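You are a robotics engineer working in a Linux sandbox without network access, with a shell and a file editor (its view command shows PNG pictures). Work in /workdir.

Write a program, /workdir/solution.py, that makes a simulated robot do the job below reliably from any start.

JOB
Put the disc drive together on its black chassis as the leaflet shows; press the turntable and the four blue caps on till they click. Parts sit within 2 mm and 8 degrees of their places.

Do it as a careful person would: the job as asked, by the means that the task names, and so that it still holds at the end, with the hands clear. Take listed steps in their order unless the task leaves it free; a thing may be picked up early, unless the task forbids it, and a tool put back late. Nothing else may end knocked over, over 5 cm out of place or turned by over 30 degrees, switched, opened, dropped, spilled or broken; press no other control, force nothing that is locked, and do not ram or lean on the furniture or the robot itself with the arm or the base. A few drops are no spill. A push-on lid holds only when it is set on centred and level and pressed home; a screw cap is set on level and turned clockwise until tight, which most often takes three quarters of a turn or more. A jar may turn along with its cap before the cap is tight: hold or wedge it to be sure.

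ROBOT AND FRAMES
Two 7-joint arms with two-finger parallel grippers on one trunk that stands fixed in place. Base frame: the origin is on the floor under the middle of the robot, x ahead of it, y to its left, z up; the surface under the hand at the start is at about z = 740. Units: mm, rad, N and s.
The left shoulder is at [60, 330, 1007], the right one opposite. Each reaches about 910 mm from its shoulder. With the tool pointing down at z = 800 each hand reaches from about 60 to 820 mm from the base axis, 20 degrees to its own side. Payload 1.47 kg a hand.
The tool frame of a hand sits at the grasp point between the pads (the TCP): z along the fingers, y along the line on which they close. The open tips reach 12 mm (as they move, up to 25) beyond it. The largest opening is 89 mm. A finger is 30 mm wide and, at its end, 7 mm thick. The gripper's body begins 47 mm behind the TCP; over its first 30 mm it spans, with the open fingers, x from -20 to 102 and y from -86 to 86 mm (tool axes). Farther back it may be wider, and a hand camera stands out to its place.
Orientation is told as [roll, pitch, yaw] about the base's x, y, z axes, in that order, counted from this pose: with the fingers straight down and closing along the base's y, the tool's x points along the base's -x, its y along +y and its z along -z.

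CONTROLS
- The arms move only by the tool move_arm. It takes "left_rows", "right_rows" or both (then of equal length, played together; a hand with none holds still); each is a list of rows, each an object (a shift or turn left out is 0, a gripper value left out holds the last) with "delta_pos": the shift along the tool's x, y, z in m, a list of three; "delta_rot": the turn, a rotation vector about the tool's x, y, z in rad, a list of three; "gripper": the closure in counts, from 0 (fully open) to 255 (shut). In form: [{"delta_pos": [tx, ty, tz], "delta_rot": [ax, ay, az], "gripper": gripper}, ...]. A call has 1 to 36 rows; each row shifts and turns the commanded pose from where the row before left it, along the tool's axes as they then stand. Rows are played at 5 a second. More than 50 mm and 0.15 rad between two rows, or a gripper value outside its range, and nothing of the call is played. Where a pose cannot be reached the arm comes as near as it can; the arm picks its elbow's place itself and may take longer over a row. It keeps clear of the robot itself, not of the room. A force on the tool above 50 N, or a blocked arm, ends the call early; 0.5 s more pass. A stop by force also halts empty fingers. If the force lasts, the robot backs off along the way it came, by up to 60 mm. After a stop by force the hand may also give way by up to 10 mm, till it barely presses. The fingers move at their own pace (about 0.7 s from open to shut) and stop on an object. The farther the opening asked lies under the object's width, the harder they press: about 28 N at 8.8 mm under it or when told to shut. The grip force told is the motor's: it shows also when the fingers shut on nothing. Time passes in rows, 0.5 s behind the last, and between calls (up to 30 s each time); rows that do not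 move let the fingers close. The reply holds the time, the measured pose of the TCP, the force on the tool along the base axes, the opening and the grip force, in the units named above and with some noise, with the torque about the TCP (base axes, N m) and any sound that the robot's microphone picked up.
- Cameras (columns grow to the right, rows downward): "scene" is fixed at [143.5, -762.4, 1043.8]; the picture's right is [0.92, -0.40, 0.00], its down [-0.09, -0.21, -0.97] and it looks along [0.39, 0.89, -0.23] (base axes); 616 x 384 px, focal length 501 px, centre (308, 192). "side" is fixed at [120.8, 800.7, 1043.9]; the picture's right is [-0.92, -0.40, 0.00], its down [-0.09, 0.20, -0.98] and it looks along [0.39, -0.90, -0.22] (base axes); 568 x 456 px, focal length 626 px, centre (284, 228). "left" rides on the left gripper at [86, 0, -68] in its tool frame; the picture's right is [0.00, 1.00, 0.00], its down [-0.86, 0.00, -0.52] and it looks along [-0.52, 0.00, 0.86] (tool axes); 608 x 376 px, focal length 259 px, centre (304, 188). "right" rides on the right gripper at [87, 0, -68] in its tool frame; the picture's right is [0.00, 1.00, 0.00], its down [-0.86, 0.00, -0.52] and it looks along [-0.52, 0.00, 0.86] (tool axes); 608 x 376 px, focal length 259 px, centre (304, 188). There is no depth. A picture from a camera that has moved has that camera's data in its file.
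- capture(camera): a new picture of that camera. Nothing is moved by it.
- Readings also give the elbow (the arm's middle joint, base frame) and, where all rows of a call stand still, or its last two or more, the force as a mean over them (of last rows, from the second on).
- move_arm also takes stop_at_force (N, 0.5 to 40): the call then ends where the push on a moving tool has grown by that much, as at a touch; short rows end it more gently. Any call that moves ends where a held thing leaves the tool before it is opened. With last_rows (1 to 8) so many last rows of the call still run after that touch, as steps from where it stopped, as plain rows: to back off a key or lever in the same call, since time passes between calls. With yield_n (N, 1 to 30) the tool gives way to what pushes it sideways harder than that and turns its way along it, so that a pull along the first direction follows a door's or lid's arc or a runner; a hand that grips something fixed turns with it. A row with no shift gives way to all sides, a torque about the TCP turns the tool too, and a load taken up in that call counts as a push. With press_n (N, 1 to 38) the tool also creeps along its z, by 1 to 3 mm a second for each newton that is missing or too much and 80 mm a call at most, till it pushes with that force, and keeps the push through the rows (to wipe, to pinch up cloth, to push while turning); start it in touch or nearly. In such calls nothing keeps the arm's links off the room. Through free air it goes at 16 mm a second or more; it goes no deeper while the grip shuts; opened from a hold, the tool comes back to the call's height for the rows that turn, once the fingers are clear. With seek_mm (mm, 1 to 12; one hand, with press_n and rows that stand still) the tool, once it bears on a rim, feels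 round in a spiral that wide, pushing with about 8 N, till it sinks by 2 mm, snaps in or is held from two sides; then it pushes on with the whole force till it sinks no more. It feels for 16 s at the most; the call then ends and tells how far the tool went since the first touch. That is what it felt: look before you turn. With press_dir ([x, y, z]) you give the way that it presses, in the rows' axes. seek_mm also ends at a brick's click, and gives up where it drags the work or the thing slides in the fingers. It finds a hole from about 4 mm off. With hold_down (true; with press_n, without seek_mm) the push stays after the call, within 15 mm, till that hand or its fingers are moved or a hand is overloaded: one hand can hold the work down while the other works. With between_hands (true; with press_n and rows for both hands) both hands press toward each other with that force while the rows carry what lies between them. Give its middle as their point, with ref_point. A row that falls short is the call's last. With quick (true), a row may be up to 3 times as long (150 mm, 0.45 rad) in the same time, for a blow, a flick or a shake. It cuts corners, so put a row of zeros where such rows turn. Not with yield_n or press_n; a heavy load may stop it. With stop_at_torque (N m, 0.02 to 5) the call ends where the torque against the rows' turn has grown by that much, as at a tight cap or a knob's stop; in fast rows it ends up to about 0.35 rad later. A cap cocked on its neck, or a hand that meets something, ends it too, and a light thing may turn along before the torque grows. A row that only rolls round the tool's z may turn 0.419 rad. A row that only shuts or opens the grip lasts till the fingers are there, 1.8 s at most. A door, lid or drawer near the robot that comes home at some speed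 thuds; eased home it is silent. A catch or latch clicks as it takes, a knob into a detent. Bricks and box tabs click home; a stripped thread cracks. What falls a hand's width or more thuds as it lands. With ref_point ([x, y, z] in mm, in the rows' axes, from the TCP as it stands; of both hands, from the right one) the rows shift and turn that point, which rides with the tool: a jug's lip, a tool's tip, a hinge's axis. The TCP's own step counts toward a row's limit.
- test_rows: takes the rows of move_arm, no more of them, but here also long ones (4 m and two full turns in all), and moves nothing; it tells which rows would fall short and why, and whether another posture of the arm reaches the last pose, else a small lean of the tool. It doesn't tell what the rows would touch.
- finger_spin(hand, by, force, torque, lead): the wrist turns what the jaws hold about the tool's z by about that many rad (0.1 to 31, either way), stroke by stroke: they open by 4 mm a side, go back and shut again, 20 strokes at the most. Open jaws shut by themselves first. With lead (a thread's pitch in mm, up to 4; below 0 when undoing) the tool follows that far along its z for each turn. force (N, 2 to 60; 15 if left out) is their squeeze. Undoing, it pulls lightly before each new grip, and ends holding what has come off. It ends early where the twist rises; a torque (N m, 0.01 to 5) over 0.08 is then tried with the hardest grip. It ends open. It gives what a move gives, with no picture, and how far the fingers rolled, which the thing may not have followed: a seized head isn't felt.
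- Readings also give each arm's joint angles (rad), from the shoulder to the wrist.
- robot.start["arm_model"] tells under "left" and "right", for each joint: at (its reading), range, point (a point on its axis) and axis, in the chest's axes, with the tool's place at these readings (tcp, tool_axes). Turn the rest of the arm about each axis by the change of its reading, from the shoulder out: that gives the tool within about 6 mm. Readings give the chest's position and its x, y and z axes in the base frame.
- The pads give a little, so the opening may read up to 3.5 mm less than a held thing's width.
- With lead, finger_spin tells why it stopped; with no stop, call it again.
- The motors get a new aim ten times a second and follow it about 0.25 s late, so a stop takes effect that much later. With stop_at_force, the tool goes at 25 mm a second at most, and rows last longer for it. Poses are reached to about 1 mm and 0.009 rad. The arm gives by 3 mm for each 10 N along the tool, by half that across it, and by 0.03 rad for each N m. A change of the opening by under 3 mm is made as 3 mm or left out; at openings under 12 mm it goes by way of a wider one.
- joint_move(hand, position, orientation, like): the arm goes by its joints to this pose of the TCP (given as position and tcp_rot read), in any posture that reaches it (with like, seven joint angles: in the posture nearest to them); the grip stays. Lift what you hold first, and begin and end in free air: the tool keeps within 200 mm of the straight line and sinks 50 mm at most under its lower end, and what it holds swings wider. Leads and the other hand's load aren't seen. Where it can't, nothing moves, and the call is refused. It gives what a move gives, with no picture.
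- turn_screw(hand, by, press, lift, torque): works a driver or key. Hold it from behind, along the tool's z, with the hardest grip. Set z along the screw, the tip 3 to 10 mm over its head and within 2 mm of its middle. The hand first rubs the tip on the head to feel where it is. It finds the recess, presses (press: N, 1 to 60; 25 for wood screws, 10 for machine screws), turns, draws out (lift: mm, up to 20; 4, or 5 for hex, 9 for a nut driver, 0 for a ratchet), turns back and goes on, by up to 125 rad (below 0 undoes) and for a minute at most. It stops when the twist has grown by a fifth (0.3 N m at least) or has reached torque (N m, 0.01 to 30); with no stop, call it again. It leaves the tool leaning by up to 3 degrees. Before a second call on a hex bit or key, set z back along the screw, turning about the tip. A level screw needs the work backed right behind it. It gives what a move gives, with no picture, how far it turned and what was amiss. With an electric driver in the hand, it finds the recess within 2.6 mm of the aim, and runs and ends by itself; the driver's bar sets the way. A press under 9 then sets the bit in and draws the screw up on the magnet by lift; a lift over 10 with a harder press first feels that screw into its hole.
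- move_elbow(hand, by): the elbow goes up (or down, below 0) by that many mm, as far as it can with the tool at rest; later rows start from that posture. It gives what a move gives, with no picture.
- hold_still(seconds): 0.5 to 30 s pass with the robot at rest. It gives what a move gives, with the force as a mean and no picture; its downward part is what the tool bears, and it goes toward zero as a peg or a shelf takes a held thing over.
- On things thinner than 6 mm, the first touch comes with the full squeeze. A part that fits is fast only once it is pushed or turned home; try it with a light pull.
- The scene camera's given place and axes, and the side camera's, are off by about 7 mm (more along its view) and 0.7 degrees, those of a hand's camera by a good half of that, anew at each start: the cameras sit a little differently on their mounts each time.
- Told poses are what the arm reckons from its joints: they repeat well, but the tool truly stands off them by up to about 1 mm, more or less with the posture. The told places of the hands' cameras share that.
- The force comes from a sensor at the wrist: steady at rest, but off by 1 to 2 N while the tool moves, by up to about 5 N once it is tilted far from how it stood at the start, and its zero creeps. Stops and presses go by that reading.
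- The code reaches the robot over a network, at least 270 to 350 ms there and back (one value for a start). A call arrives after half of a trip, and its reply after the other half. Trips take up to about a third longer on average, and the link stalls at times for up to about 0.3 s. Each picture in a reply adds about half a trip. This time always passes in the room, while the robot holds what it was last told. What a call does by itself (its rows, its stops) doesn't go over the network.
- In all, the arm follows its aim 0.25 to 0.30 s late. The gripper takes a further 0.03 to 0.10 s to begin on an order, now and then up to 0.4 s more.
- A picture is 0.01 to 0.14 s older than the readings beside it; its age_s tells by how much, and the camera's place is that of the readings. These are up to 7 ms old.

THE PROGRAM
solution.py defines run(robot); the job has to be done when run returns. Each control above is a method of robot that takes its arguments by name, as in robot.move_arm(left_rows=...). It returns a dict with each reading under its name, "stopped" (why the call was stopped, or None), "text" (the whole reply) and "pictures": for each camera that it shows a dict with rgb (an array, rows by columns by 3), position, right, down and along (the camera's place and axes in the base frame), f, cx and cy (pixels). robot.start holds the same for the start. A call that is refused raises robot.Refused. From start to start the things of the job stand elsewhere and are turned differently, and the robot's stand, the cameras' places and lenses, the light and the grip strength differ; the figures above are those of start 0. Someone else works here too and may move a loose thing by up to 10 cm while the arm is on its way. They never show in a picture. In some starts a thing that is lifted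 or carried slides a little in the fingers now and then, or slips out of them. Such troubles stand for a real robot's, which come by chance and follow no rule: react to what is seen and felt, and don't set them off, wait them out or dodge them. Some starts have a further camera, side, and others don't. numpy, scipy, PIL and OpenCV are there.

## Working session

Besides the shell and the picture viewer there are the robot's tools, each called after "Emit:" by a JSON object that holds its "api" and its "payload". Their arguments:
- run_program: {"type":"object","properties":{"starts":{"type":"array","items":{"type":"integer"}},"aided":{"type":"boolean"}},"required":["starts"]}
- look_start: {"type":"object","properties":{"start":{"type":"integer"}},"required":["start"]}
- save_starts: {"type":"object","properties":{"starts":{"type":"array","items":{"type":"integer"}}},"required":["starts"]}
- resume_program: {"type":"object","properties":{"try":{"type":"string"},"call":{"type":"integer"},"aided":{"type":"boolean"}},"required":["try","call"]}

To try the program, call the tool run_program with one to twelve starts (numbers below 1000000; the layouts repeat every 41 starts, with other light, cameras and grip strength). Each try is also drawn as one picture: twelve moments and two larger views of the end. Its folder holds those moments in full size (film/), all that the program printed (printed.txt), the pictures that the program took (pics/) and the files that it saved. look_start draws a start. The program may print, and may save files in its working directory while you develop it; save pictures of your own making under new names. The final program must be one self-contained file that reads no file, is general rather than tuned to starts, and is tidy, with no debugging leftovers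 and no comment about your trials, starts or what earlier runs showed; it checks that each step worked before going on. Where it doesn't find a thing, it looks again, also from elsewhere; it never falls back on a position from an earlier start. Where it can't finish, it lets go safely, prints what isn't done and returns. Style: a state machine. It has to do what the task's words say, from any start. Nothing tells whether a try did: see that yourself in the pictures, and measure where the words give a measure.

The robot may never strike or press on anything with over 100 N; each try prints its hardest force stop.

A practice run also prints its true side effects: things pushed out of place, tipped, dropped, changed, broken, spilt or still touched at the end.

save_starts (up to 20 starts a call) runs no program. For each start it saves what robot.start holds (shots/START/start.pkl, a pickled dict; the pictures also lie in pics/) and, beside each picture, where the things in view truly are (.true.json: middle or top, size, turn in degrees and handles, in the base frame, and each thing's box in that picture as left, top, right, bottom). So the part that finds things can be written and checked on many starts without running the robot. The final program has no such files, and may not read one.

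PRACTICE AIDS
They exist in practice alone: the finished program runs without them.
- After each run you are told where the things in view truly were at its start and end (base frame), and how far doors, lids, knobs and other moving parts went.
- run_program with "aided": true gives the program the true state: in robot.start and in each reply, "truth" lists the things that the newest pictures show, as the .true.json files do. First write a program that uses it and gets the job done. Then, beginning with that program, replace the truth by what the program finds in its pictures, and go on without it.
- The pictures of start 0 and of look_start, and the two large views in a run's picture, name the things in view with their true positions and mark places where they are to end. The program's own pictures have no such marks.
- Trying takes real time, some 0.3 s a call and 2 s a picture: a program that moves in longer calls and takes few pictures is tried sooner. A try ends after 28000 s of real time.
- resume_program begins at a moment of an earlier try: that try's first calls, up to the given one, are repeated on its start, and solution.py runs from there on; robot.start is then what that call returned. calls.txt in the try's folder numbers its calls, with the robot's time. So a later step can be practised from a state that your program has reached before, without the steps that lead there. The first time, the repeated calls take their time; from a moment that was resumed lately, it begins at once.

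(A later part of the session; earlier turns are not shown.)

```bash
cd /workdir; wc -l src/* dev/*.py; ls runs 2>/dev/null | tail -30; ls
```

```text
   104 src/a_head.py
   132 src/b_shapes.py
   115 src/c_models.py
   214 src/d_vision.py
   199 src/e_find.py
   192 src/f_bench.py
   171 src/g_arm.py
   140 src/h_plan.py
   360 src/i_job.py
     9 dev/a1.py
    10 dev/a2.py
    27 dev/a3.py
     6 dev/build.py
     6 dev/ed.py
   111 dev/fake.py
    22 dev/h1.py
    18 dev/h2.py
   112 dev/hooks.py
    53 dev/lib.py
    21 dev/m1.py
    26 dev/m10.py
    20 dev/m11.py
    19 dev/m12.py
     6 dev/m13.py
    11 dev/m14.py
    31 dev/m15.py
    19 dev/m16.py
    13 dev/m17.py
    16 dev/m18.py
    26 dev/m2.py
    16 dev/m3.py
    10 dev/m4.py
     9 dev/m5.py
    22 dev/m6.py
    25 dev/m7.py
    10 dev/m8.py
     9 dev/m9.py
    81 dev/meas.py
    12 dev/mont.py
     9 dev/ortho.py
    29 dev/p1.py
    29 dev/p2.py
    14 dev/s1.py
    24 dev/s2.py
    13 dev/s3.py
    19 dev/s4.py
    19 dev/st.py
    11 dev/v1.py
    16 dev/v2.py
    18 dev/v3.py
    12 dev/v4.py
    26 dev/v5.py
    31 dev/x0.py
    29 dev/x_truth.py
    11 dev/x_unt.py
  2713 total
010_start91
011_start103
011_start108
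011_start86
011_start91
012_start123
012_start124
012_start125
012_start133
012_start134
012_start139
012_start143
012_start150
012_start156
012_start160
012_start161
012_start162
013_start139
014_start167
014_start170
014_start172
014_start176
014_start179
014_start182
014_start183
014_start194
014_start198
014_start199
014_start200
014_start204
dev
pics
runs
shots
solution.py
src
start0
trace.txt
```

```bash
cd /workdir; cat src/a_* src/b_* src/c_*
```

```text
"""Assembles the disc drive: a state machine over model-based hand-camera vision and guarded moves.

Lengths are in mm, angles in rad, forces in N. Poses are 4 x 4 matrices in the base frame.
"""
import itertools
from contextlib import suppress
from dataclasses import dataclass
from functools import cache

import cv2
import numpy as np
from scipy import ndimage
from scipy.spatial.transform import Rotation


class Mishap(Exception):
    """A step did not work out."""


def require(condition, complaint):
    if not condition:
        raise Mishap(complaint)


# ---------------------------------------------------------------- poses

X, Y, Z = np.eye(3)


def unit(v):
    return v / np.maximum(np.linalg.norm(v, axis=-1, keepdims=True), 1e-9)


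def turn(vector):
    return Rotation.from_rotvec(vector).as_matrix()


def turn_vector(matrix):
    return Rotation.from_matrix(matrix).as_rotvec()


def pose(place=(0, 0, 0), axes=np.eye(3)):
    matrix = np.eye(4)
    matrix[:3, :3], matrix[:3, 3] = axes, place
    return matrix


def inverse(frame):
    return pose(-frame[:3, :3].T @ frame[:3, 3], frame[:3, :3].T)


def apply(frame, points):
    return np.asarray(points, float) @ frame[:3, :3].T + frame[:3, 3]


def shifted(frame, by):
    return pose(frame[:3, 3] + by, frame[:3, :3])


def nudged(frame, step):
    """The frame shifted by step[:3] and turned about its origin by step[3:], along the outer axes."""
    return pose(frame[:3, 3] + step[:3], turn(step[3:]) @ frame[:3, :3])


def difference(frame, origin):
    """The step that nudges origin onto frame."""
    return np.r_[frame[:3, 3] - origin[:3, 3], turn_vector(frame[:3, :3] @ origin[:3, :3].T)]


def spun(frame, angle):
    """The frame turned about its own z."""
    return frame @ pose(axes=turn(Z * angle))


def tilt_of(frame):
    return np.arccos(np.clip(frame[..., 2, 2], -1, 1))


def heading(angle):
    return np.array([np.cos(angle), np.sin(angle), 0.0])


def bearing(vector):
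    return np.arctan2(vector[..., 1], vector[..., 0])


def wrap(angle, period=2 * np.pi):
    return (angle + period / 2) % period - period / 2


def angle_between(a, b):
    return np.arccos(np.clip(unit(a) @ unit(b), -1, 1))


def tipped_to(axis):
    """The least turn that takes the vertical to this axis."""
    normal = np.cross(Z, axis)
    return turn((unit(normal) if np.linalg.norm(normal) > 1e-6 else X) * angle_between(Z, axis))


def tool_axes(yaw, lean=0.0):
    """Fingers down, turned by yaw; a lean above 0 points them away from the camera's side."""
    return turn(Z * yaw) @ turn(-Y * lean) @ np.diag([-1.0, 1.0, -1.0])

# ---------------------------------------------------------------- shapes

SPACING = 1.6
SKIN = 0.12


def along_line(start, end):
    """Evenly spread points on a line, and its direction at each."""
    start, end = np.array(start, float), np.array(end, float)
    count = int(np.clip(np.linalg.norm(end - start) / SPACING, 1, 40))
    share = (np.arange(count)[:, None] + 0.5) / count
    return start + share * (end - start), np.tile(unit(end - start), (count, 1))


def joined(pieces):
    return tuple(np.concatenate(column) for column in zip(*pieces))


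def lattice(*values):
    return np.stack(np.meshgrid(*values, indexing="ij"), -1).reshape(-1, len(values)).astype(float)


def slab(start, ray, low, high):
    """Where rays enter and leave the space between two bounds, as shares of their length."""
    ray = np.where(np.abs(ray) < 1e-9, 1e-9, ray)
    a, b = (low - start) / ray, (high - start) / ray
    return np.minimum(a, b), np.maximum(a, b)


class Marks:
    """Edges without a solid behind them: holes, grooves and printed lines."""

    def __init__(self, *curves):
        self.lines = joined(curves)
        self.low, self.high = self.lines[0].min(0), self.lines[0].max(0)

    def edges(self, eye):
        return self.lines


def circle(radius, height, at=(0, 0)):
    angles = np.linspace(0, 2 * np.pi, int(np.clip(radius * 6, 12, 48)), endpoint=False)
    outward = np.stack([np.cos(angles), np.sin(angles), 0 * angles], 1)
    return (*at, height) + radius * outward, np.cross(Z, outward)


class Cylinder:
    def __init__(self, radius, bottom, top, paint=(), at=(0, 0)):
        self.radius, self.paint, self.at = radius, paint, np.array([*at, 0.0])
        self.low, self.high = self.at + (-radius, -radius, bottom), self.at + (radius, radius, top)
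        self.rims = [circle(radius, bottom, at), circle(radius, top, at)]

    def edges(self, eye):
        offset = (eye - self.at)[:2]
        if np.linalg.norm(offset) < 1.3 * self.radius:
            return joined(self.rims)
        spread = np.arccos(self.radius / np.linalg.norm(offset))
        feet = [self.at + self.radius * heading(bearing(offset) + side * spread) for side in (-1, 1)]
        return joined(self.rims + [along_line(foot + Z * self.low[2], foot + Z * self.high[2]) for foot in feet])

    def entry(self, eye, points):
        """The share of the way from the eye to each point at which the solid begins (inf: missed)."""
        start, ray = eye - self.at, points - eye
        first, last = slab(start[2], ray[:, 2], self.low[2] + SKIN, self.high[2] - SKIN)
        a = np.maximum((ray[:, :2] ** 2).sum(1), 1e-9)
        b = ray[:, :2] @ start[:2]
        square = b * b - a * (start[:2] @ start[:2] - (self.radius - SKIN) ** 2)
        root = np.sqrt(np.maximum(square, 0))
        first, last = np.maximum(first, (-b - root) / a), np.minimum(last, (-b + root) / a)
        return np.where((square > 0) & (first < last) & (last > 0), first, np.inf)


class Box:
    def __init__(self, length, width, bottom, top, paint=(), at=(0, 0)):
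        self.low = np.array([at[0] - length / 2, at[1] - width / 2, bottom], float)
        self.high = np.array([at[0] + length / 2, at[1] + width / 2, top], float)
        self.paint = paint
        corners = lattice(*zip(self.low, self.high))
        self.lines = joined([along_line(corners[i], corners[i | bit])
                             for bit in (1, 2, 4) for i in range(8) if not i & bit])

    def edges(self, eye):
        return self.lines

    def entry(self, eye, points):
        first, last = slab(eye, points - eye, self.low + SKIN, self.high - SKIN)
        first, last = first.max(1), last.min(1)
        return np.where((first < last) & (last > 0), first, np.inf)


class Placed:
    """A shape as one piece of a larger one."""

    def __init__(self, shape, frame):
        self.shape, self.frame, self.into = shape, frame, inverse(frame)
        self.low, self.high = apply(frame, shape.hull).min(0), apply(frame, shape.hull).max(0)

    def edges(self, eye):
        points, directions = self.shape.edges(apply(self.into, eye))
        return apply(self.frame, points), directions @ self.frame[:3, :3].T

    def entry(self, eye, points):
        return self.shape.entries(apply(self.into, eye), apply(self.into, points)).min(0)


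class Shape:
    """A thing built of upright cylinders, boxes and marks, in its own frame."""

    def __init__(self, *pieces):
        self.pieces = pieces
        self.solids = [piece for piece in pieces if not isinstance(piece, Marks)]
        self.low = np.min([piece.low for piece in pieces], 0)
        self.high = np.max([piece.high for piece in pieces], 0)
        self.middle = (self.low + self.high) / 2
        self.hull = joined([piece.edges(Z * 1e3) for piece in pieces])[0]

    def entries(self, eye, points):
        return np.array([solid.entry(eye, points) for solid in self.solids]).reshape(len(self.solids), len(points))

    def hides(self, eye, points):
        first, last = slab(eye, points - eye, self.low, self.high)
        hidden = first.max(1) < last.min(1)
        if hidden.any():
            hidden[hidden] = (self.entries(eye, points[hidden]) < 1).any(0)
        return hidden

    def edges(self, eye):
        """The points of the edges and outlines that the eye sees, and their directions."""
        points, directions = joined([piece.edges(eye) for piece in self.pieces])
        seen = ~self.hides(eye, points)
        return points[seen], directions[seen]

# ---------------------------------------------------------------- the gripper and the kit

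GREEN, WOOD, ORANGE, GOLD, BLUE, RED, LIGHT, DARK = range(8)
GREY = (LIGHT, DARK)
TABLE = 740.0
WIDEST, RELEASE = 88.8, 5.0


def tip_reach(opening):
    """How far the fingertips stand beyond the TCP."""
    return np.sqrt(55 ** 2 - (opening / 2 - 9.4) ** 2) - 30


def gripper_outline(opening):
    """Boxes that cover the fingers and their links in the hand camera's picture."""
    tip, half = tip_reach(opening), opening / 2
    boxes = ((31, -0.1, 8.3, 0, 60), (26, 3, 10, 14, 60), (38, 3, 24, 37, 80))
    return Shape(*[Box(length, thickness, tip - far, tip - near, at=(0, side * (half + inner + thickness / 2)))
                   for side in (-1, 1) for length, inner, thickness, near, far in boxes])


def gripper_points(width):
    """Points on the gripper, from gripping this width to letting it go; those farther up have room to spare."""
    tip, half = tip_reach(width), width / 2
    across = half + np.array([0.5, 4, 7, 7 + RELEASE / 2])
    points = np.vstack([lattice(np.linspace(-15, 15, 11), across, [tip]),
                        lattice((-15, 15), across[::3], tip - np.arange(4, 37, 4)),
                        lattice((-12, 0, 12), [half + 15], [tip - 16]),
                        lattice((-20, 0, 20), [half + 24], [tip - 36]),
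                        lattice((-22, 22), (0, 30, half + 50), [-42]),
                        lattice((-42, 42), (0, 30, 60), (-62, -100)),
                        lattice((68, 90, 110), (0, 22), (-44, -70, -95)),
                        lattice([-66], (0, 28), (-102, -135, -168)),
                        lattice((-52, 0, 52), (0, 52), (-190, -240, -290))])
    return np.vstack([points, points * (1, -1, 1)])


FINGER_LINES = (((15, 47.5, 10.2), (15, 51.3, 10.2)), ((15, 52.2, 10), (15, 52.2, -2)),
                ((12, 45, 10.9), (-12, 45, 10.9)), ((-15, 44.8, 6), (-15, 44.8, -23)))
OPEN_FINGERS = Shape(Marks(*[along_line(*np.multiply(ends, (1, side, 1))) for side in (-1, 1) for ends in FINGER_LINES]))

POSTS = [(55, 41), (-55, 41), (-55, -41), (55, -41)]
BIG_RING, SMALL_RING, SLED_BED = (-33, 4), (-27.5, -30.8), (22, 4)
SMALL_PIN, LARGE_PIN = (-10.45, -33.15), (12.05, -29.15)

BOARD = Shape(Box(700, 310, -8, 0), *[Box(10, 70, -1, 7, at=(x, 50)) for x in (-176, -254)],
              Cylinder(5.5, -1, 2, at=(338, 143)))
LEAFLET = Shape(Box(460, 320, -3, 3, at=(0, 160)))
LEAFLET_SLOPE = np.radians(61)
CHASSIS = Shape(Box(156, 126, 0, 4, GREY),
                *[Box(156, 3, 0, 11, GREY, (0, y)) for y in (-61.5, 61.5)],
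                *[Box(3, 126, 0, 11, GREY, (x, 0)) for x in (-76.5, 76.5)],
                *[Cylinder(2, 3, 26, at=at) for at in POSTS])
DECK = Shape(Box(128, 98, 1.2, 1.5, GREY), Box(40, 4, 1, 17, at=(0, 45)),
             Cylinder(14.1, 1, 7.5, at=BIG_RING), Cylinder(9.9, 1, 7.4, at=SMALL_RING),
             *[Cylinder(radius, 1, top, at=at) for at in (SMALL_PIN, LARGE_PIN) for radius, top in ((4, 9), (1.4, 19))],
             *[Box(4, 7, 1, 11, (DARK,), (x, y)) for x in (-5, 49) for y in (-8, 16)],
             *[Box(52, 2.4, 7.8, 9.6, at=(22, y)) for y in (-8, 16)],
             Marks(circle(12.7, 7.5, BIG_RING), circle(8.7, 7.4, SMALL_RING), *[circle(2.5, 1.5, at) for at in POSTS]))
DAMPER = Shape(Cylinder(7.5, 0, 3.5, (ORANGE,)), Cylinder(6, 3, 9, (ORANGE,)), Cylinder(7.5, 8.5, 12.3, (ORANGE,)),
               Marks(circle(2.1, 0), circle(2.1, 12.3)))
SPINDLE_MOTOR = Shape(Cylinder(11.8, 0, 15.2, (*GREY, GREEN, WOOD)), Cylinder(4, 14, 16.5, (GOLD, WOOD)), Cylinder(1.4, 15, 24.5))
FEED_MOTOR = Shape(Cylinder(7.9, 0, 7.6, (GOLD, ORANGE)), Cylinder(7.4, 7, 18.8, (GOLD, ORANGE)))
SLED = Shape(Box(26, 36, 4.7, 16.8, (GOLD,)), *[Box(26, 4, 0, 5, (GOLD,), (0, y)) for y in (-16, 16)],
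             Cylinder(5, 16, 17.5, (BLUE, *GREY)))
SMALL_GEAR = Shape(Cylinder(8.4, 0, 5.6, (RED,)), Cylinder(6, 5.6, 13.5, (RED,)), Marks(circle(1.6, 0), circle(1.6, 13.5)))
LARGE_GEAR = Shape(Cylinder(12, 0, 5.8, (LIGHT,)), Cylinder(6, 5.8, 13.6, (LIGHT,)), Marks(circle(1.6, 0), circle(1.6, 13.6)))
TURNTABLE = Shape(Cylinder(14.7, 0, 5.8, GREY), Cylinder(7.3, 5.8, 11.8, (DARK,)), Marks(circle(10.4, 5.8), circle(1.6, 0)))
CAP = Shape(Cylinder(7, 0, 13, (BLUE,)), Marks(circle(2.3, 0), circle(7, 10.5)))


@dataclass(eq=False)
class Kind:
    """A kind of part. A hold is (yaw of the fingers, width, lowest and highest height to grip, length to grip)."""
    name: str
    shape: Shape
    tints: tuple
    holds: tuple
    sides: int = 0
    handle: tuple = (0, 0)
    reversible: bool = False


DAMPERS = Kind("damper", DAMPER, (ORANGE, RED), ((0, 15, 0, 12, 0),), reversible=True)
DECKS = Kind("deck", DECK, GREY, ((0, 4, 1.5, 17, 40), (np.pi / 2, 40, 1.5, 17, 4)), sides=1, handle=(0, 45))
SPINDLE_MOTORS = Kind("spindle motor", SPINDLE_MOTOR, GREY, ((0, 24, 0, 15, 0),))
FEED_MOTORS = Kind("feed motor", FEED_MOTOR, (GOLD, ORANGE), ((0, 16, 0, 19, 0),))
SLEDS = Kind("sled", SLED, (GOLD,), ((np.pi / 2, 26, 0, 16, 36), (0, 36, 0, 16, 26)), sides=2)
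SMALL_GEARS = Kind("small gear", SMALL_GEAR, (RED,), ((0, 12, 5.5, 13.5, 0), (0, 17.5, 0, 5.5, 0)))
LARGE_GEARS = Kind("large gear", LARGE_GEAR, GREY, ((0, 12, 5.5, 13.5, 0), (0, 24.5, 0, 5.5, 0)))
TURNTABLES = Kind("turntable", TURNTABLE, GREY, ((0, 15, 5.8, 11.7, 0), (0, 30, 0, 5.8, 0)))
CAPS = Kind("cap", CAP, (BLUE,), ((0, 14, 0, 13, 0),))
SMALL_KINDS = (DAMPERS, SPINDLE_MOTORS, FEED_MOTORS, SLEDS, SMALL_GEARS, LARGE_GEARS, TURNTABLES, CAPS)


@dataclass(eq=False)
class Seat:
    """Where a part belongs: its place on a base, and how far above that it first meets what guides it."""
    kind: Kind
    base: Shape
    place: tuple
    mouth: float
    clicks: bool = False


SEATS = [*[Seat(DAMPERS, CHASSIS, (*at, 4), 23) for at in POSTS],
         Seat(DECKS, CHASSIS, (0, 0, 16), 11),
         Seat(SPINDLE_MOTORS, DECK, (*BIG_RING, 1.5), 6),
         Seat(FEED_MOTORS, DECK, (*SMALL_RING, 1.5), 6),
         Seat(SLEDS, DECK, (*SLED_BED, 3.2), 7),
         Seat(SMALL_GEARS, DECK, (*SMALL_PIN, 8.2), 11.5),
         Seat(LARGE_GEARS, DECK, (*LARGE_PIN, 8.2), 11.5),
         Seat(TURNTABLES, SPINDLE_MOTOR, (0, 0, 16.5), 8.5, clicks=True),
         *[Seat(CAPS, CHASSIS, (*at, 17.5), 9.5, clicks=True) for at in POSTS]]
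```

```bash
cd /workdir; cat src/d_* src/e_*
```

```text
# ---------------------------------------------------------------- pictures and edge fitting

CAMERA_AXES = np.array([[0, 1, 0], [-0.856, 0, -0.517], [-0.517, 0, 0.856]]).T
MOUNT = pose((86.5, 0, -68), Rotation.from_matrix(CAMERA_AXES).as_matrix())
BOARD_COLOUR = np.array([89.0, 128.0, 96.0])
FAINT = 10.0


def chroma(rgb):
    logs = np.log(np.asarray(rgb, np.float32) + 6)
    return logs[..., 0] - logs[..., 1], logs[..., 2] - logs[..., 1]


def board_colour(picture):
    """How the green board looks to this camera."""
    rgb = np.asarray(picture["rgb"], np.float32)
    red, blue = chroma(rgb)
    green = (red < -0.2) & (blue < -0.05) & (rgb[..., 1] > 35)
    return np.median(rgb[green], 0) if green.mean() > 0.01 else BOARD_COLOUR


def tints_of(rgb):
    """The colour class of each pixel of a picture that is balanced on the board."""
    red, blue = chroma(rgb)
    return np.select([(blue > 0.2) & (red < -0.05), (red > 0.4) & (red + blue > 0.15), (blue < -0.55) & (red > 0.33),
                      blue < -0.55, (red < -0.17) & (blue < -0.1), (red > 0.04) & (blue < -0.17), rgb[..., 1] > 88],
                     [BLUE, RED, ORANGE, GOLD, GREEN, WOOD, LIGHT], DARK).astype(np.uint8)


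def camera_axes(picture):
    return Rotation.from_matrix(np.array([picture["right"], picture["down"], picture["along"]]).T).as_matrix()


class View:
    """A picture with the pose of its camera: a mount on the tool, or without an opening, in the room."""

    def __init__(self, picture, balance, tool, mount=np.eye(4), opening=None):
        self.tool, self.mount, self.opening = tool, mount, opening
        self.fingers = [] if opening is None else [(gripper_outline(opening), tool)]
        self.focal = picture["f"]
        self.middle = np.array([picture["cx"], picture["cy"]]) - 0.5
        self.rgb = cv2.GaussianBlur(np.asarray(picture["rgb"], np.float32), (0, 0), 0.6)
        self.rgb *= np.float32(BOARD_COLOUR / balance)
        self.size = np.array(self.rgb.shape[1::-1])
        self.tints = tints_of(self.rgb)
        across, down = (cv2.Sobel(self.rgb, cv2.CV_32F, *d, scale=1 / 8) for d in ((1, 0), (0, 1)))
        self.tensor = [(a * b).sum(2) for a, b in ((across, across), (across, down), (down, down))]

    @property
    def camera(self):
        return self.tool @ self.mount

    @property
    def eye(self):
        return self.camera[:3, 3]

    def project(self, points):
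        local = apply(inverse(self.camera), points)
        return self.focal * local[..., :2] / np.maximum(local[..., 2:], 1.0) + self.middle

    def rays(self, pixels):
        flat = (np.asarray(pixels, float) - self.middle) / self.focal
        return np.concatenate([flat, np.ones_like(flat[..., :1])], -1) @ self.camera[:3, :3].T

    def frames(self, points, border=3):
        pixels = self.project(points)
        return ((pixels > border) & (pixels < self.size - 1 - border)).all(-1)

    def shows(self, points, blockers=()):
        """Which points lie in the picture with neither the fingers nor a blocker in front of them."""
        seen = self.frames(points)
        for shape, frame in (*self.fingers, *blockers):
            into = inverse(frame)
            seen[seen] = ~shape.hides(apply(into, self.eye), apply(into, points[seen]))
        return seen

    def colours_at(self, pixels):
        pixels = np.float32(pixels)
        return cv2.remap(self.rgb, pixels[..., 0], pixels[..., 1], cv2.INTER_CUBIC, borderMode=cv2.BORDER_REPLICATE)

    def tints_at(self, points):
        columns, rows = np.clip(np.rint(self.project(points)), 0, self.size - 1).astype(int).T
        return self.tints[rows, columns]


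def showing(views, point, count=4):
    """The views that show the point best."""
    return sorted((view for view in views if view.shows(point[None])[0]),
                  key=lambda view: np.linalg.norm(view.eye - point) + 0.3 * np.linalg.norm(view.project(point) - view.middle))[:count]


class Outline:
    """Where a shape's edges fall in a view, and how they move when the shape does."""

    def __init__(self, view, shape, frame, blockers=(), own=False):
        self.view = view
        points, directions = shape.edges(apply(inverse(frame), view.eye))
        points, directions = apply(frame, points), directions @ frame[:3, :3].T
        tangents = view.project(points + 0.1 * directions) - view.project(points)
        keep = view.frames(points) if own else view.shows(points, blockers)
        keep &= np.linalg.norm(tangents, axis=1) > 0.01
        self.points = points[keep]
        self.pixels = view.project(self.points)
        self.tangents = unit(tangents[keep])
        self.normals = self.tangents[:, ::-1] * [-1, 1]
        self.flow = np.stack([view.project(self.points + 0.01 * axis) - self.pixels for axis in np.eye(3)], 2) * 100
        self.push = np.einsum("ni,nij->nj", self.normals, self.flow)

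    def __len__(self):
        return len(self.points)

    def slopes(self, pivot):
        """Pixels across each edge for a shift along, and a turn about, each axis through the pivot."""
        return np.hstack([self.push, np.cross(self.points - pivot, self.push)])

    def support(self, shifts):
        """For each shift of the shape, the summed evidence (0 to 1 a point) of edges that run its way."""
        if not len(self):
            return np.zeros(len(shifts))
        columns, rows = (np.float32(self.pixels[:, i] + shifts @ self.flow[:, i].T) for i in range(2))
        xx, xy, yy = (cv2.remap(image, columns, rows, cv2.INTER_LINEAR) for image in self.view.tensor)
        a, b = np.float32(self.normals.T)
        across = np.maximum(xx * (a * a) + xy * (2 * a * b) + yy * (b * b), 0)
        strength = np.maximum(np.sqrt(across) - np.sqrt(np.abs(xx + yy - across)), 0)
        return (strength / (strength + FAINT)).sum(1)

    def gaps(self, reach, view=None):
        """The distance in pixels to the best edge within reach across each point, and its weight."""
        if not len(self):
            return np.zeros(0), np.zeros(0)
        view = view or self.view
        steps = np.arange(-reach - 0.75, reach + 0.76, 0.25)
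        line = self.pixels[:, None] + steps[:, None] * self.normals[:, None]
        colours = sum(view.colours_at(line + side * self.tangents[:, None]) for side in (-1, 0, 1)) / 3
        slope, steps = np.linalg.norm(colours[:, 4:] - colours[:, :-4], axis=2), steps[3:-3]
        before, at, after = slope[:, :-2], slope[:, 1:-1], slope[:, 2:]
        strength = (at > before) * (at >= after) * at / (at + 1.5 * FAINT)
        best = np.arange(len(self)), (strength * np.exp(-(steps / reach) ** 2)).argmax(1)
        bend = np.minimum(before[best] - 2 * at[best] + after[best], -1e-6)
        gaps = steps[best[1]] + 0.25 * np.clip(0.5 * (before[best] - after[best]) / bend, -1, 1)
        return gaps, np.where(strength[best] > 0.15, strength[best], 0)

    def likeness(self, view):
        """The share of these edges that a later view of the same camera shows at the same pixels."""
        (gaps, weights), (new_gaps, new_weights) = self.gaps(4), self.gaps(4, view)
        return np.average(np.r_[np.abs(gaps - new_gaps) < 0.8, 1], weights=np.r_[weights * new_weights, 0.1])


def robust_step(slopes, gaps, weights, reach, pull, spread):
    """The step that closes the gaps, outliers aside, and lies within about spread of pull."""
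    step = np.zeros(len(spread))
    for _ in range(6):
        weighted = slopes.T * weights / (1 + ((gaps - slopes @ step) / (0.35 * reach)) ** 2)
        step = np.linalg.solve(weighted @ slopes + np.diag(spread ** -2.0), weighted @ gaps + pull / spread ** 2)
    return step


def slide(shape, frame, views, span, blockers=(), depth=0.0):
    """The frame shifted, by up to span sideways and depth in height, to where its edges fit best."""
    sideways = np.linspace(-span, span, 2 * int(min(span / 0.75, 14)) + 1)
    heights = np.linspace(-depth, depth, 2 * int(min(depth / 1.3, 4)) + 1)
    shifts = lattice(sideways, sideways, heights)
    support = sum(Outline(view, shape, frame, blockers).support(shifts) for view in views)
    return shifted(frame, shifts[np.argmax(support)])


def refine(shape, frame, views, spread, blockers=(), prior=None, axes=np.eye(3), reaches=(2.5, 1.8, 1.3, 1.0)):
    """The frame that fits the edges best. spread is the doubt of the prior along and about the axes.
    Outlines may look a little swollen or shrunk, which says nothing about distance."""
    prior, basis = frame if prior is None else prior, np.kron(np.eye(2), axes)
    spread = np.r_[spread, 0.3 / np.linalg.norm(shape.high - shape.low)]
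    for reach in reaches:
        outlines = [Outline(view, shape, frame, blockers) for view in views]
        middle = apply(frame, shape.middle)
        slopes = np.vstack([np.c_[o.slopes(middle) @ basis, (o.push * (o.points - middle)).sum(1)] for o in outlines])
        gaps, weights = joined([o.gaps(reach) for o in outlines])
        centre = pose(shape.middle)
        pull = difference(prior @ centre, frame @ centre) @ basis
        step = robust_step(slopes, gaps, weights, reach, np.r_[pull, 0], spread)
        frame = nudged(frame @ centre, basis @ step[:6]) @ inverse(centre)
    return frame


def edge_evidence(shape, frame, views, blockers=()):
    """The summed evidence for the points of the shape's visible edges, and their number."""
    outlines = [Outline(view, shape, frame, blockers) for view in views]
    return sum(o.support(np.zeros((1, 3)))[0] for o in outlines), sum(map(len, outlines))


def edge_score(shape, frame, views, blockers=()):
    evidence, count = edge_evidence(shape, frame, views, blockers)
    return evidence / (count + 5)


def paint_score(kind, frame, views, blockers=()):
    """How well the colours in and around the part's outline agree with its paints, -1 to 1."""
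    shape, into = kind.shape, inverse(frame)
    worth = np.array([[(tint in solid.paint) * 2 - 1 if solid.paint else 0 for tint in range(8)] for solid in shape.solids])
    agreed, counted = 0, 10
    for view in views:
        outline = view.project(apply(frame, shape.hull))
        low, high = np.maximum(outline.min(0) - 4, 0), np.minimum(outline.max(0) + 4, view.size - 1)
        step = max((high - low).max() / 24, 1)
        pixels = lattice(np.arange(low[0], high[0], step), np.arange(low[1], high[1], step))
        points = view.eye + unit(view.rays(pixels)) * np.linalg.norm(apply(frame, shape.middle) - view.eye)
        entries = shape.entries(apply(into, view.eye), apply(into, points))
        inside = np.isfinite(entries.min(0))
        points[inside] = view.eye + (points[inside] - view.eye) * entries.min(0)[inside, None]
        tints = view.tints_at(points)
        marks = np.where(inside, worth[entries.argmin(0), tints], -1 * np.isin(tints, kind.tints))
        marks = marks[view.shows(points, blockers)]
        agreed, counted = agreed + marks.sum(), counted + np.abs(marks).sum()
    return agreed / counted

# ---------------------------------------------------------------- maps, and finding things

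MAP_CORNER, MAP_SIZE = np.array([100, -800, 0]), np.array([1100, 1600])


def disc(radius):
    return cv2.getStructuringElement(cv2.MORPH_ELLIPSE, (2 * radius + 1,) * 2)


class Relief:
    """A height map, a millimetre to a cell, with a tight, a snug and a roomy margin."""

    def __init__(self, heights, solids=()):
        self.heights = heights.astype(np.float32)
        for shape, frame in solids:
            hull, into = apply(frame, shape.hull), inverse(frame)
            (x0, y0), (x1, y1) = self.cells(hull.min(0) - 1), self.cells(hull.max(0) + 2)
            points = lattice(np.arange(x0, x1), np.arange(y0, y1), [TABLE]) + MAP_CORNER
            above = np.array([*hull.mean(0)[:2], 1e5])
            shares = np.minimum(shape.entries(apply(into, above), apply(into, points)).min(0), 1)
            tops = above[2] + shares.reshape(x1 - x0, y1 - y0) * (TABLE - above[2])
            self.heights[x0:x1, y0:y1] = np.maximum(self.heights[x0:x1, y0:y1], tops)
        self.tight, self.snug, self.roomy = (cv2.dilate(self.heights, disc(margin)) for margin in (1, 3, 5))

    @staticmethod
    def cells(points):
        cells = np.clip(np.rint((points - MAP_CORNER)[..., :2]), 0, MAP_SIZE - 1).astype(int)
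        return cells[..., 0], cells[..., 1]

    def headroom(self, frames, points):
        """For each frame, how far its lowest point stays above the tight, the snug and the roomy map."""
        placed = points @ frames[..., :3, :3].swapaxes(-1, -2) + frames[..., None, :3, 3]
        cells = self.cells(placed)
        return [(placed[..., 2] - heights[cells]).min(-1) for heights in (self.tight, self.snug, self.roomy)]


class Chart:
    """For each cell of a map: the share of the views that see each tint just above the given heights."""
    CELL = 2

    def __init__(self, views, heights=np.full(MAP_SIZE, TABLE + 4), blockers=()):
        heights = heights[::self.CELL, ::self.CELL]
        points = lattice(*map(range, heights.shape), [0]) * self.CELL + MAP_CORNER
        points[:, 2] = heights.ravel() + 5
        votes = np.zeros((8, len(points)), np.float32)
        for view in views:
            seen = np.flatnonzero(view.shows(points, blockers))
            votes[view.tints_at(points[seen]), seen] += 1
        self.points = points.reshape(*heights.shape, 3)
        self.shares = (votes / np.maximum(votes.sum(0), 1)).reshape(8, *heights.shape)
        self.bare = self.shares[GREEN] + self.shares[WOOD]
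        self.grey = self.shares[LIGHT] + self.shares[DARK]
        self.coloured = self.shares[[ORANGE, GOLD, BLUE, RED]].sum(0)

    def beyond(self, shape, frame):
        """How far each cell lies outside the shape's bounds, seen from above."""
        return (np.abs(apply(inverse(frame), self.points) - shape.middle) - (shape.high - shape.middle))[..., :2].max(-1)

    def best_rectangle(self, worth, size, yaws):
        """The mean worth in the rectangle that covers most of it, and that rectangle's frame."""
        found = []
        for yaw in yaws:
            outline = cv2.boxPoints(((0, 0), tuple(np.divide(size, self.CELL)), np.degrees(yaw)))
            half = int(np.abs(outline).max()) + 1
            patch = cv2.fillConvexPoly(np.zeros((2 * half + 1,) * 2, np.float32), np.int32(np.rint(outline + half)), 1)
            means = cv2.filter2D(np.float32(worth), -1, patch.T / patch.sum(), borderType=cv2.BORDER_CONSTANT)
            cell = np.unravel_index(means.argmax(), means.shape)
            found.append((means[cell], pose((*self.points[cell][:2], TABLE + 8), turn(Z * yaw))))
        return max(found, key=lambda item: item[0])

    def bench(self):
        """Rough frames of the board and of the chassis on it, or None. Their y axes point away from the robot."""
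        cover, board = self.best_rectangle(self.shares[GREEN] - self.shares[WOOD], BOARD.high[:2] * 2,
                                           np.radians(np.arange(-140, -39, 2)))
        worth = np.where(self.beyond(BOARD, board) < 0, self.grey - 0.2 * self.shares[LIGHT] + self.coloured - self.bare, -1)
        fill, chassis = self.best_rectangle(worth, CHASSIS.high[:2] * 2,
                                            bearing(board[:3, 0]) + np.radians(np.arange(-30, 31, 3)))
        return (board, chassis) if cover > 0.3 and fill > 0.2 else None

    def leaflet(self, board):
        """The frame of the leaflet, which leans back from where the table's wood turns to paper; or None."""
        paper = self.grey - self.bare
        worth = np.where(apply(inverse(board), self.points)[..., 1] > BOARD.high[1],
                         np.roll(paper, -4, 0) - np.roll(paper, 4, 0), 0)
        step, foot = self.best_rectangle(worth * (self.beyond(BOARD, board) < 170), (420, 8),
                                         bearing(board[:3, 0]) + np.radians(np.arange(-16, 17, 1)))
        return foot @ pose((0, -4, -8), turn(X * LEAFLET_SLOPE)) if step > 1 else None

    def free_table(self, board):
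        """The cells on and near the board where nothing but parts can be."""
        beyond = self.beyond(BOARD, board)
        patches, _ = ndimage.label(ndimage.binary_opening(self.bare > 0.6, iterations=2) | (beyond < 32))
        return (beyond < 140) & ndimage.binary_fill_holes(patches == patches.flat[beyond.argmin()])

    def ground(self, board):
        """Heights of the board, the leaflet and the table; what is unknown counts as ever higher farther off."""
        before = apply(inverse(board), self.points)[..., 1] < -BOARD.high[1]
        known = self.free_table(board) | (self.beyond(BOARD, board) < 70) | before & (self.beyond(BOARD, board) < 300)
        heights = TABLE + np.minimum(0.9 * self.CELL * ndimage.distance_transform_edt(~known), 150)
        leaflet = self.leaflet(board)
        stands = [leaflet] if leaflet is not None else [board @ pose((x, 165, -8), turn(X * LEAFLET_SLOPE)) for x in (-90, 90)]
        return Relief(np.kron(heights, np.ones((self.CELL,) * 2)), [(BOARD, board), *[(LEAFLET, frame) for frame in stands]])

    def blobs(self, covered):
        """The place and the tints of each part-sized patch of covered cells."""
        covered = np.uint8(ndimage.binary_fill_holes(covered))
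        while (depth := cv2.distanceTransform(covered, cv2.DIST_L2, 5) * self.CELL).max() > 3.5:
            cell = np.unravel_index(cv2.GaussianBlur(depth, (0, 0), 1.5).argmax(), depth.shape)
            spans = np.linalg.norm((self.points - self.points[cell])[..., :2], axis=2)
            yield self.points[cell], np.flatnonzero(self.shares[:, spans < depth.max()].mean(1) > 0.2)
            covered[spans < 1.45 * depth.max() + 4] = 0


@cache
def attitudes(kind, level):
    """The ways that a part may rest: on one of its ends, or else tipped."""
    rings = ((0, 1), (180, 1)) if level else ((18, 6), (36, 12), (62, 12), (90, 24), (140, 12))
    spins = np.arange(0, 2 * np.pi / kind.sides, np.pi / (12 if level else 6)) if kind.sides else [0]
    return [turn(Z * azimuth) @ turn(Y * np.radians(tilt)) @ turn(Z * (spin - azimuth * (tilt < 50)))
            for tilt, count in rings if tilt <= 90 or not kind.reversible
            for azimuth in np.arange(count) * 2 * np.pi / count for spin in (spins if level or tilt < 50 else spins[::3])]


def fit_score(kind, frame, views, blockers):
    return edge_score(kind.shape, frame, views, blockers) * (1 + 0.5 * paint_score(kind, frame, views, blockers))


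def resting(shape, foot, axes):
    """The frame with these axes that has the shape's middle over the foot and its lowest point level with it."""
    return pose(foot - np.r_[(axes @ shape.middle)[:2], (shape.hull @ axes[2]).min()], axes)


def end_for_end(kind, frame):
    return frame @ pose(Z * sum(kind.holds[0][2:4]), turn(Y * np.pi))


def cap_marks(frame, views, blockers):
    """How much darker than their flanks the groove under a cap's top and the hole in its bottom look."""
    ring, darkness = circle(7, 0)[0], 0
    for middles, across, outward in ((ring + 10.7 * Z, 1.5 * Z, ring / 7), (0 * ring, 0.6 * ring, -Z)):
        depths = []
        for view in views:
            facing = (unit(apply(inverse(frame), view.eye) - middles) * outward).sum(1) > 0.3
            lines = apply(frame, [middles + share * across for share in (-1, -0.3, 0, 0.3, 1)])
            shades = np.log(np.maximum(view.colours_at(view.project(lines)).sum(2), 0) + 20)
            depths += list((shades[[0, 4]].min(0) - shades[1:4].min(0))[facing & view.shows(lines[2], blockers)])
        darkness += sum(depths) / (len(depths) + 10)
    return darkness


def right_way_round(kind, frame, views, blockers):
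    """Of the frame and its reverse, the one that explains more of the views: the two ends of some parts look much alike."""
    def gain(frame):
        if kind is CAPS:
            return cap_marks(frame, views, blockers) + 0.15 * frame[2, 2]
        evidence, count = edge_evidence(kind.shape, frame, views, blockers)
        return evidence - 0.25 * count + 4 * frame[2, 2]
    if kind.reversible:
        return frame if frame[2, 2] > 0 else end_for_end(kind, frame)
    give = 0.1 if abs(frame[2, 2]) < 0.999 else 0.002
    return max(frame, refine(kind.shape, end_for_end(kind, frame), views, (2, 2, 2, give, give, 0.1), blockers), key=gain)


def identify(kinds, foot, views, blockers, span, content=0.78):
    """The best fits (score, kind, frame) of these kinds of part on a foot within span of this one, the best first.
    Tipped attitudes are tried unless a level one scores above content; a doubt goes in favour of standing upright."""
    best = dict.fromkeys(kinds, (-1, None))
    for level in (True, False):
        for kind in kinds:
            shape = kind.shape
            guesses = [slide(shape, resting(shape, foot, axes), views, span, blockers, depth=5) for axes in attitudes(kind, level)]
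            for guess in sorted(guesses, key=lambda frame: -edge_score(shape, frame, views, blockers))[:4]:
                for give in (0.002, 0.15)[not level:]:
                    frame = refine(shape, guess, views, (2, 2, 2, give, give, 0.15), blockers, reaches=(2.5, 2.5, 1.8, 1.3, 1))
                    score = fit_score(kind, frame, views, blockers) + 0.05 * (tilt_of(frame) < 0.01)
                    best[kind] = max(best[kind], (score, frame), key=lambda fit: fit[0])
        if max(score for score, _ in best.values()) > content:
            break
    fits = []
    for kind, (score, frame) in best.items():
        frame = right_way_round(kind, frame, views, blockers)
        if not kind.sides:
            frame = pose(frame[:3, 3], turn(Z * bearing(frame[:3, 2])) @ turn(Y * tilt_of(frame)))
        fits.append((score, kind, frame))
    return sorted(fits, key=lambda fit: -fit[0])


def fit_large(shape, guesses, views, blockers, span, tilt):
    """The edge score and frame of the best fit of the drive, deck or board near any of the guesses."""
    guesses = sorted((slide(shape, guess, views, span, blockers, depth=30 * tilt) for guess in guesses),
                     key=lambda frame: -edge_score(shape, frame, views, blockers))
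    fits = [refine(shape, guess, views, (4, 4, 0.3 + 30 * tilt, tilt, tilt, 0.04), blockers, reaches=(5, 3.5, 2.5, 1.8, 1.3, 1))
            for guess in guesses[:3]]
    return max(((edge_score(shape, frame, views, blockers), frame) for frame in fits), key=lambda fit: fit[0])


def fit_deck(guesses, views, blockers, slopes=(0.1,)):
    tilts = [np.zeros(3), *[slope * heading(angle) for slope in slopes for angle in np.arange(6) * np.pi / 3]]
    return fit_large(DECK, [nudged(guess, np.r_[0, 0, 0, tilt]) for guess in guesses for tilt in tilts], views, blockers, 7, 0.1)
```

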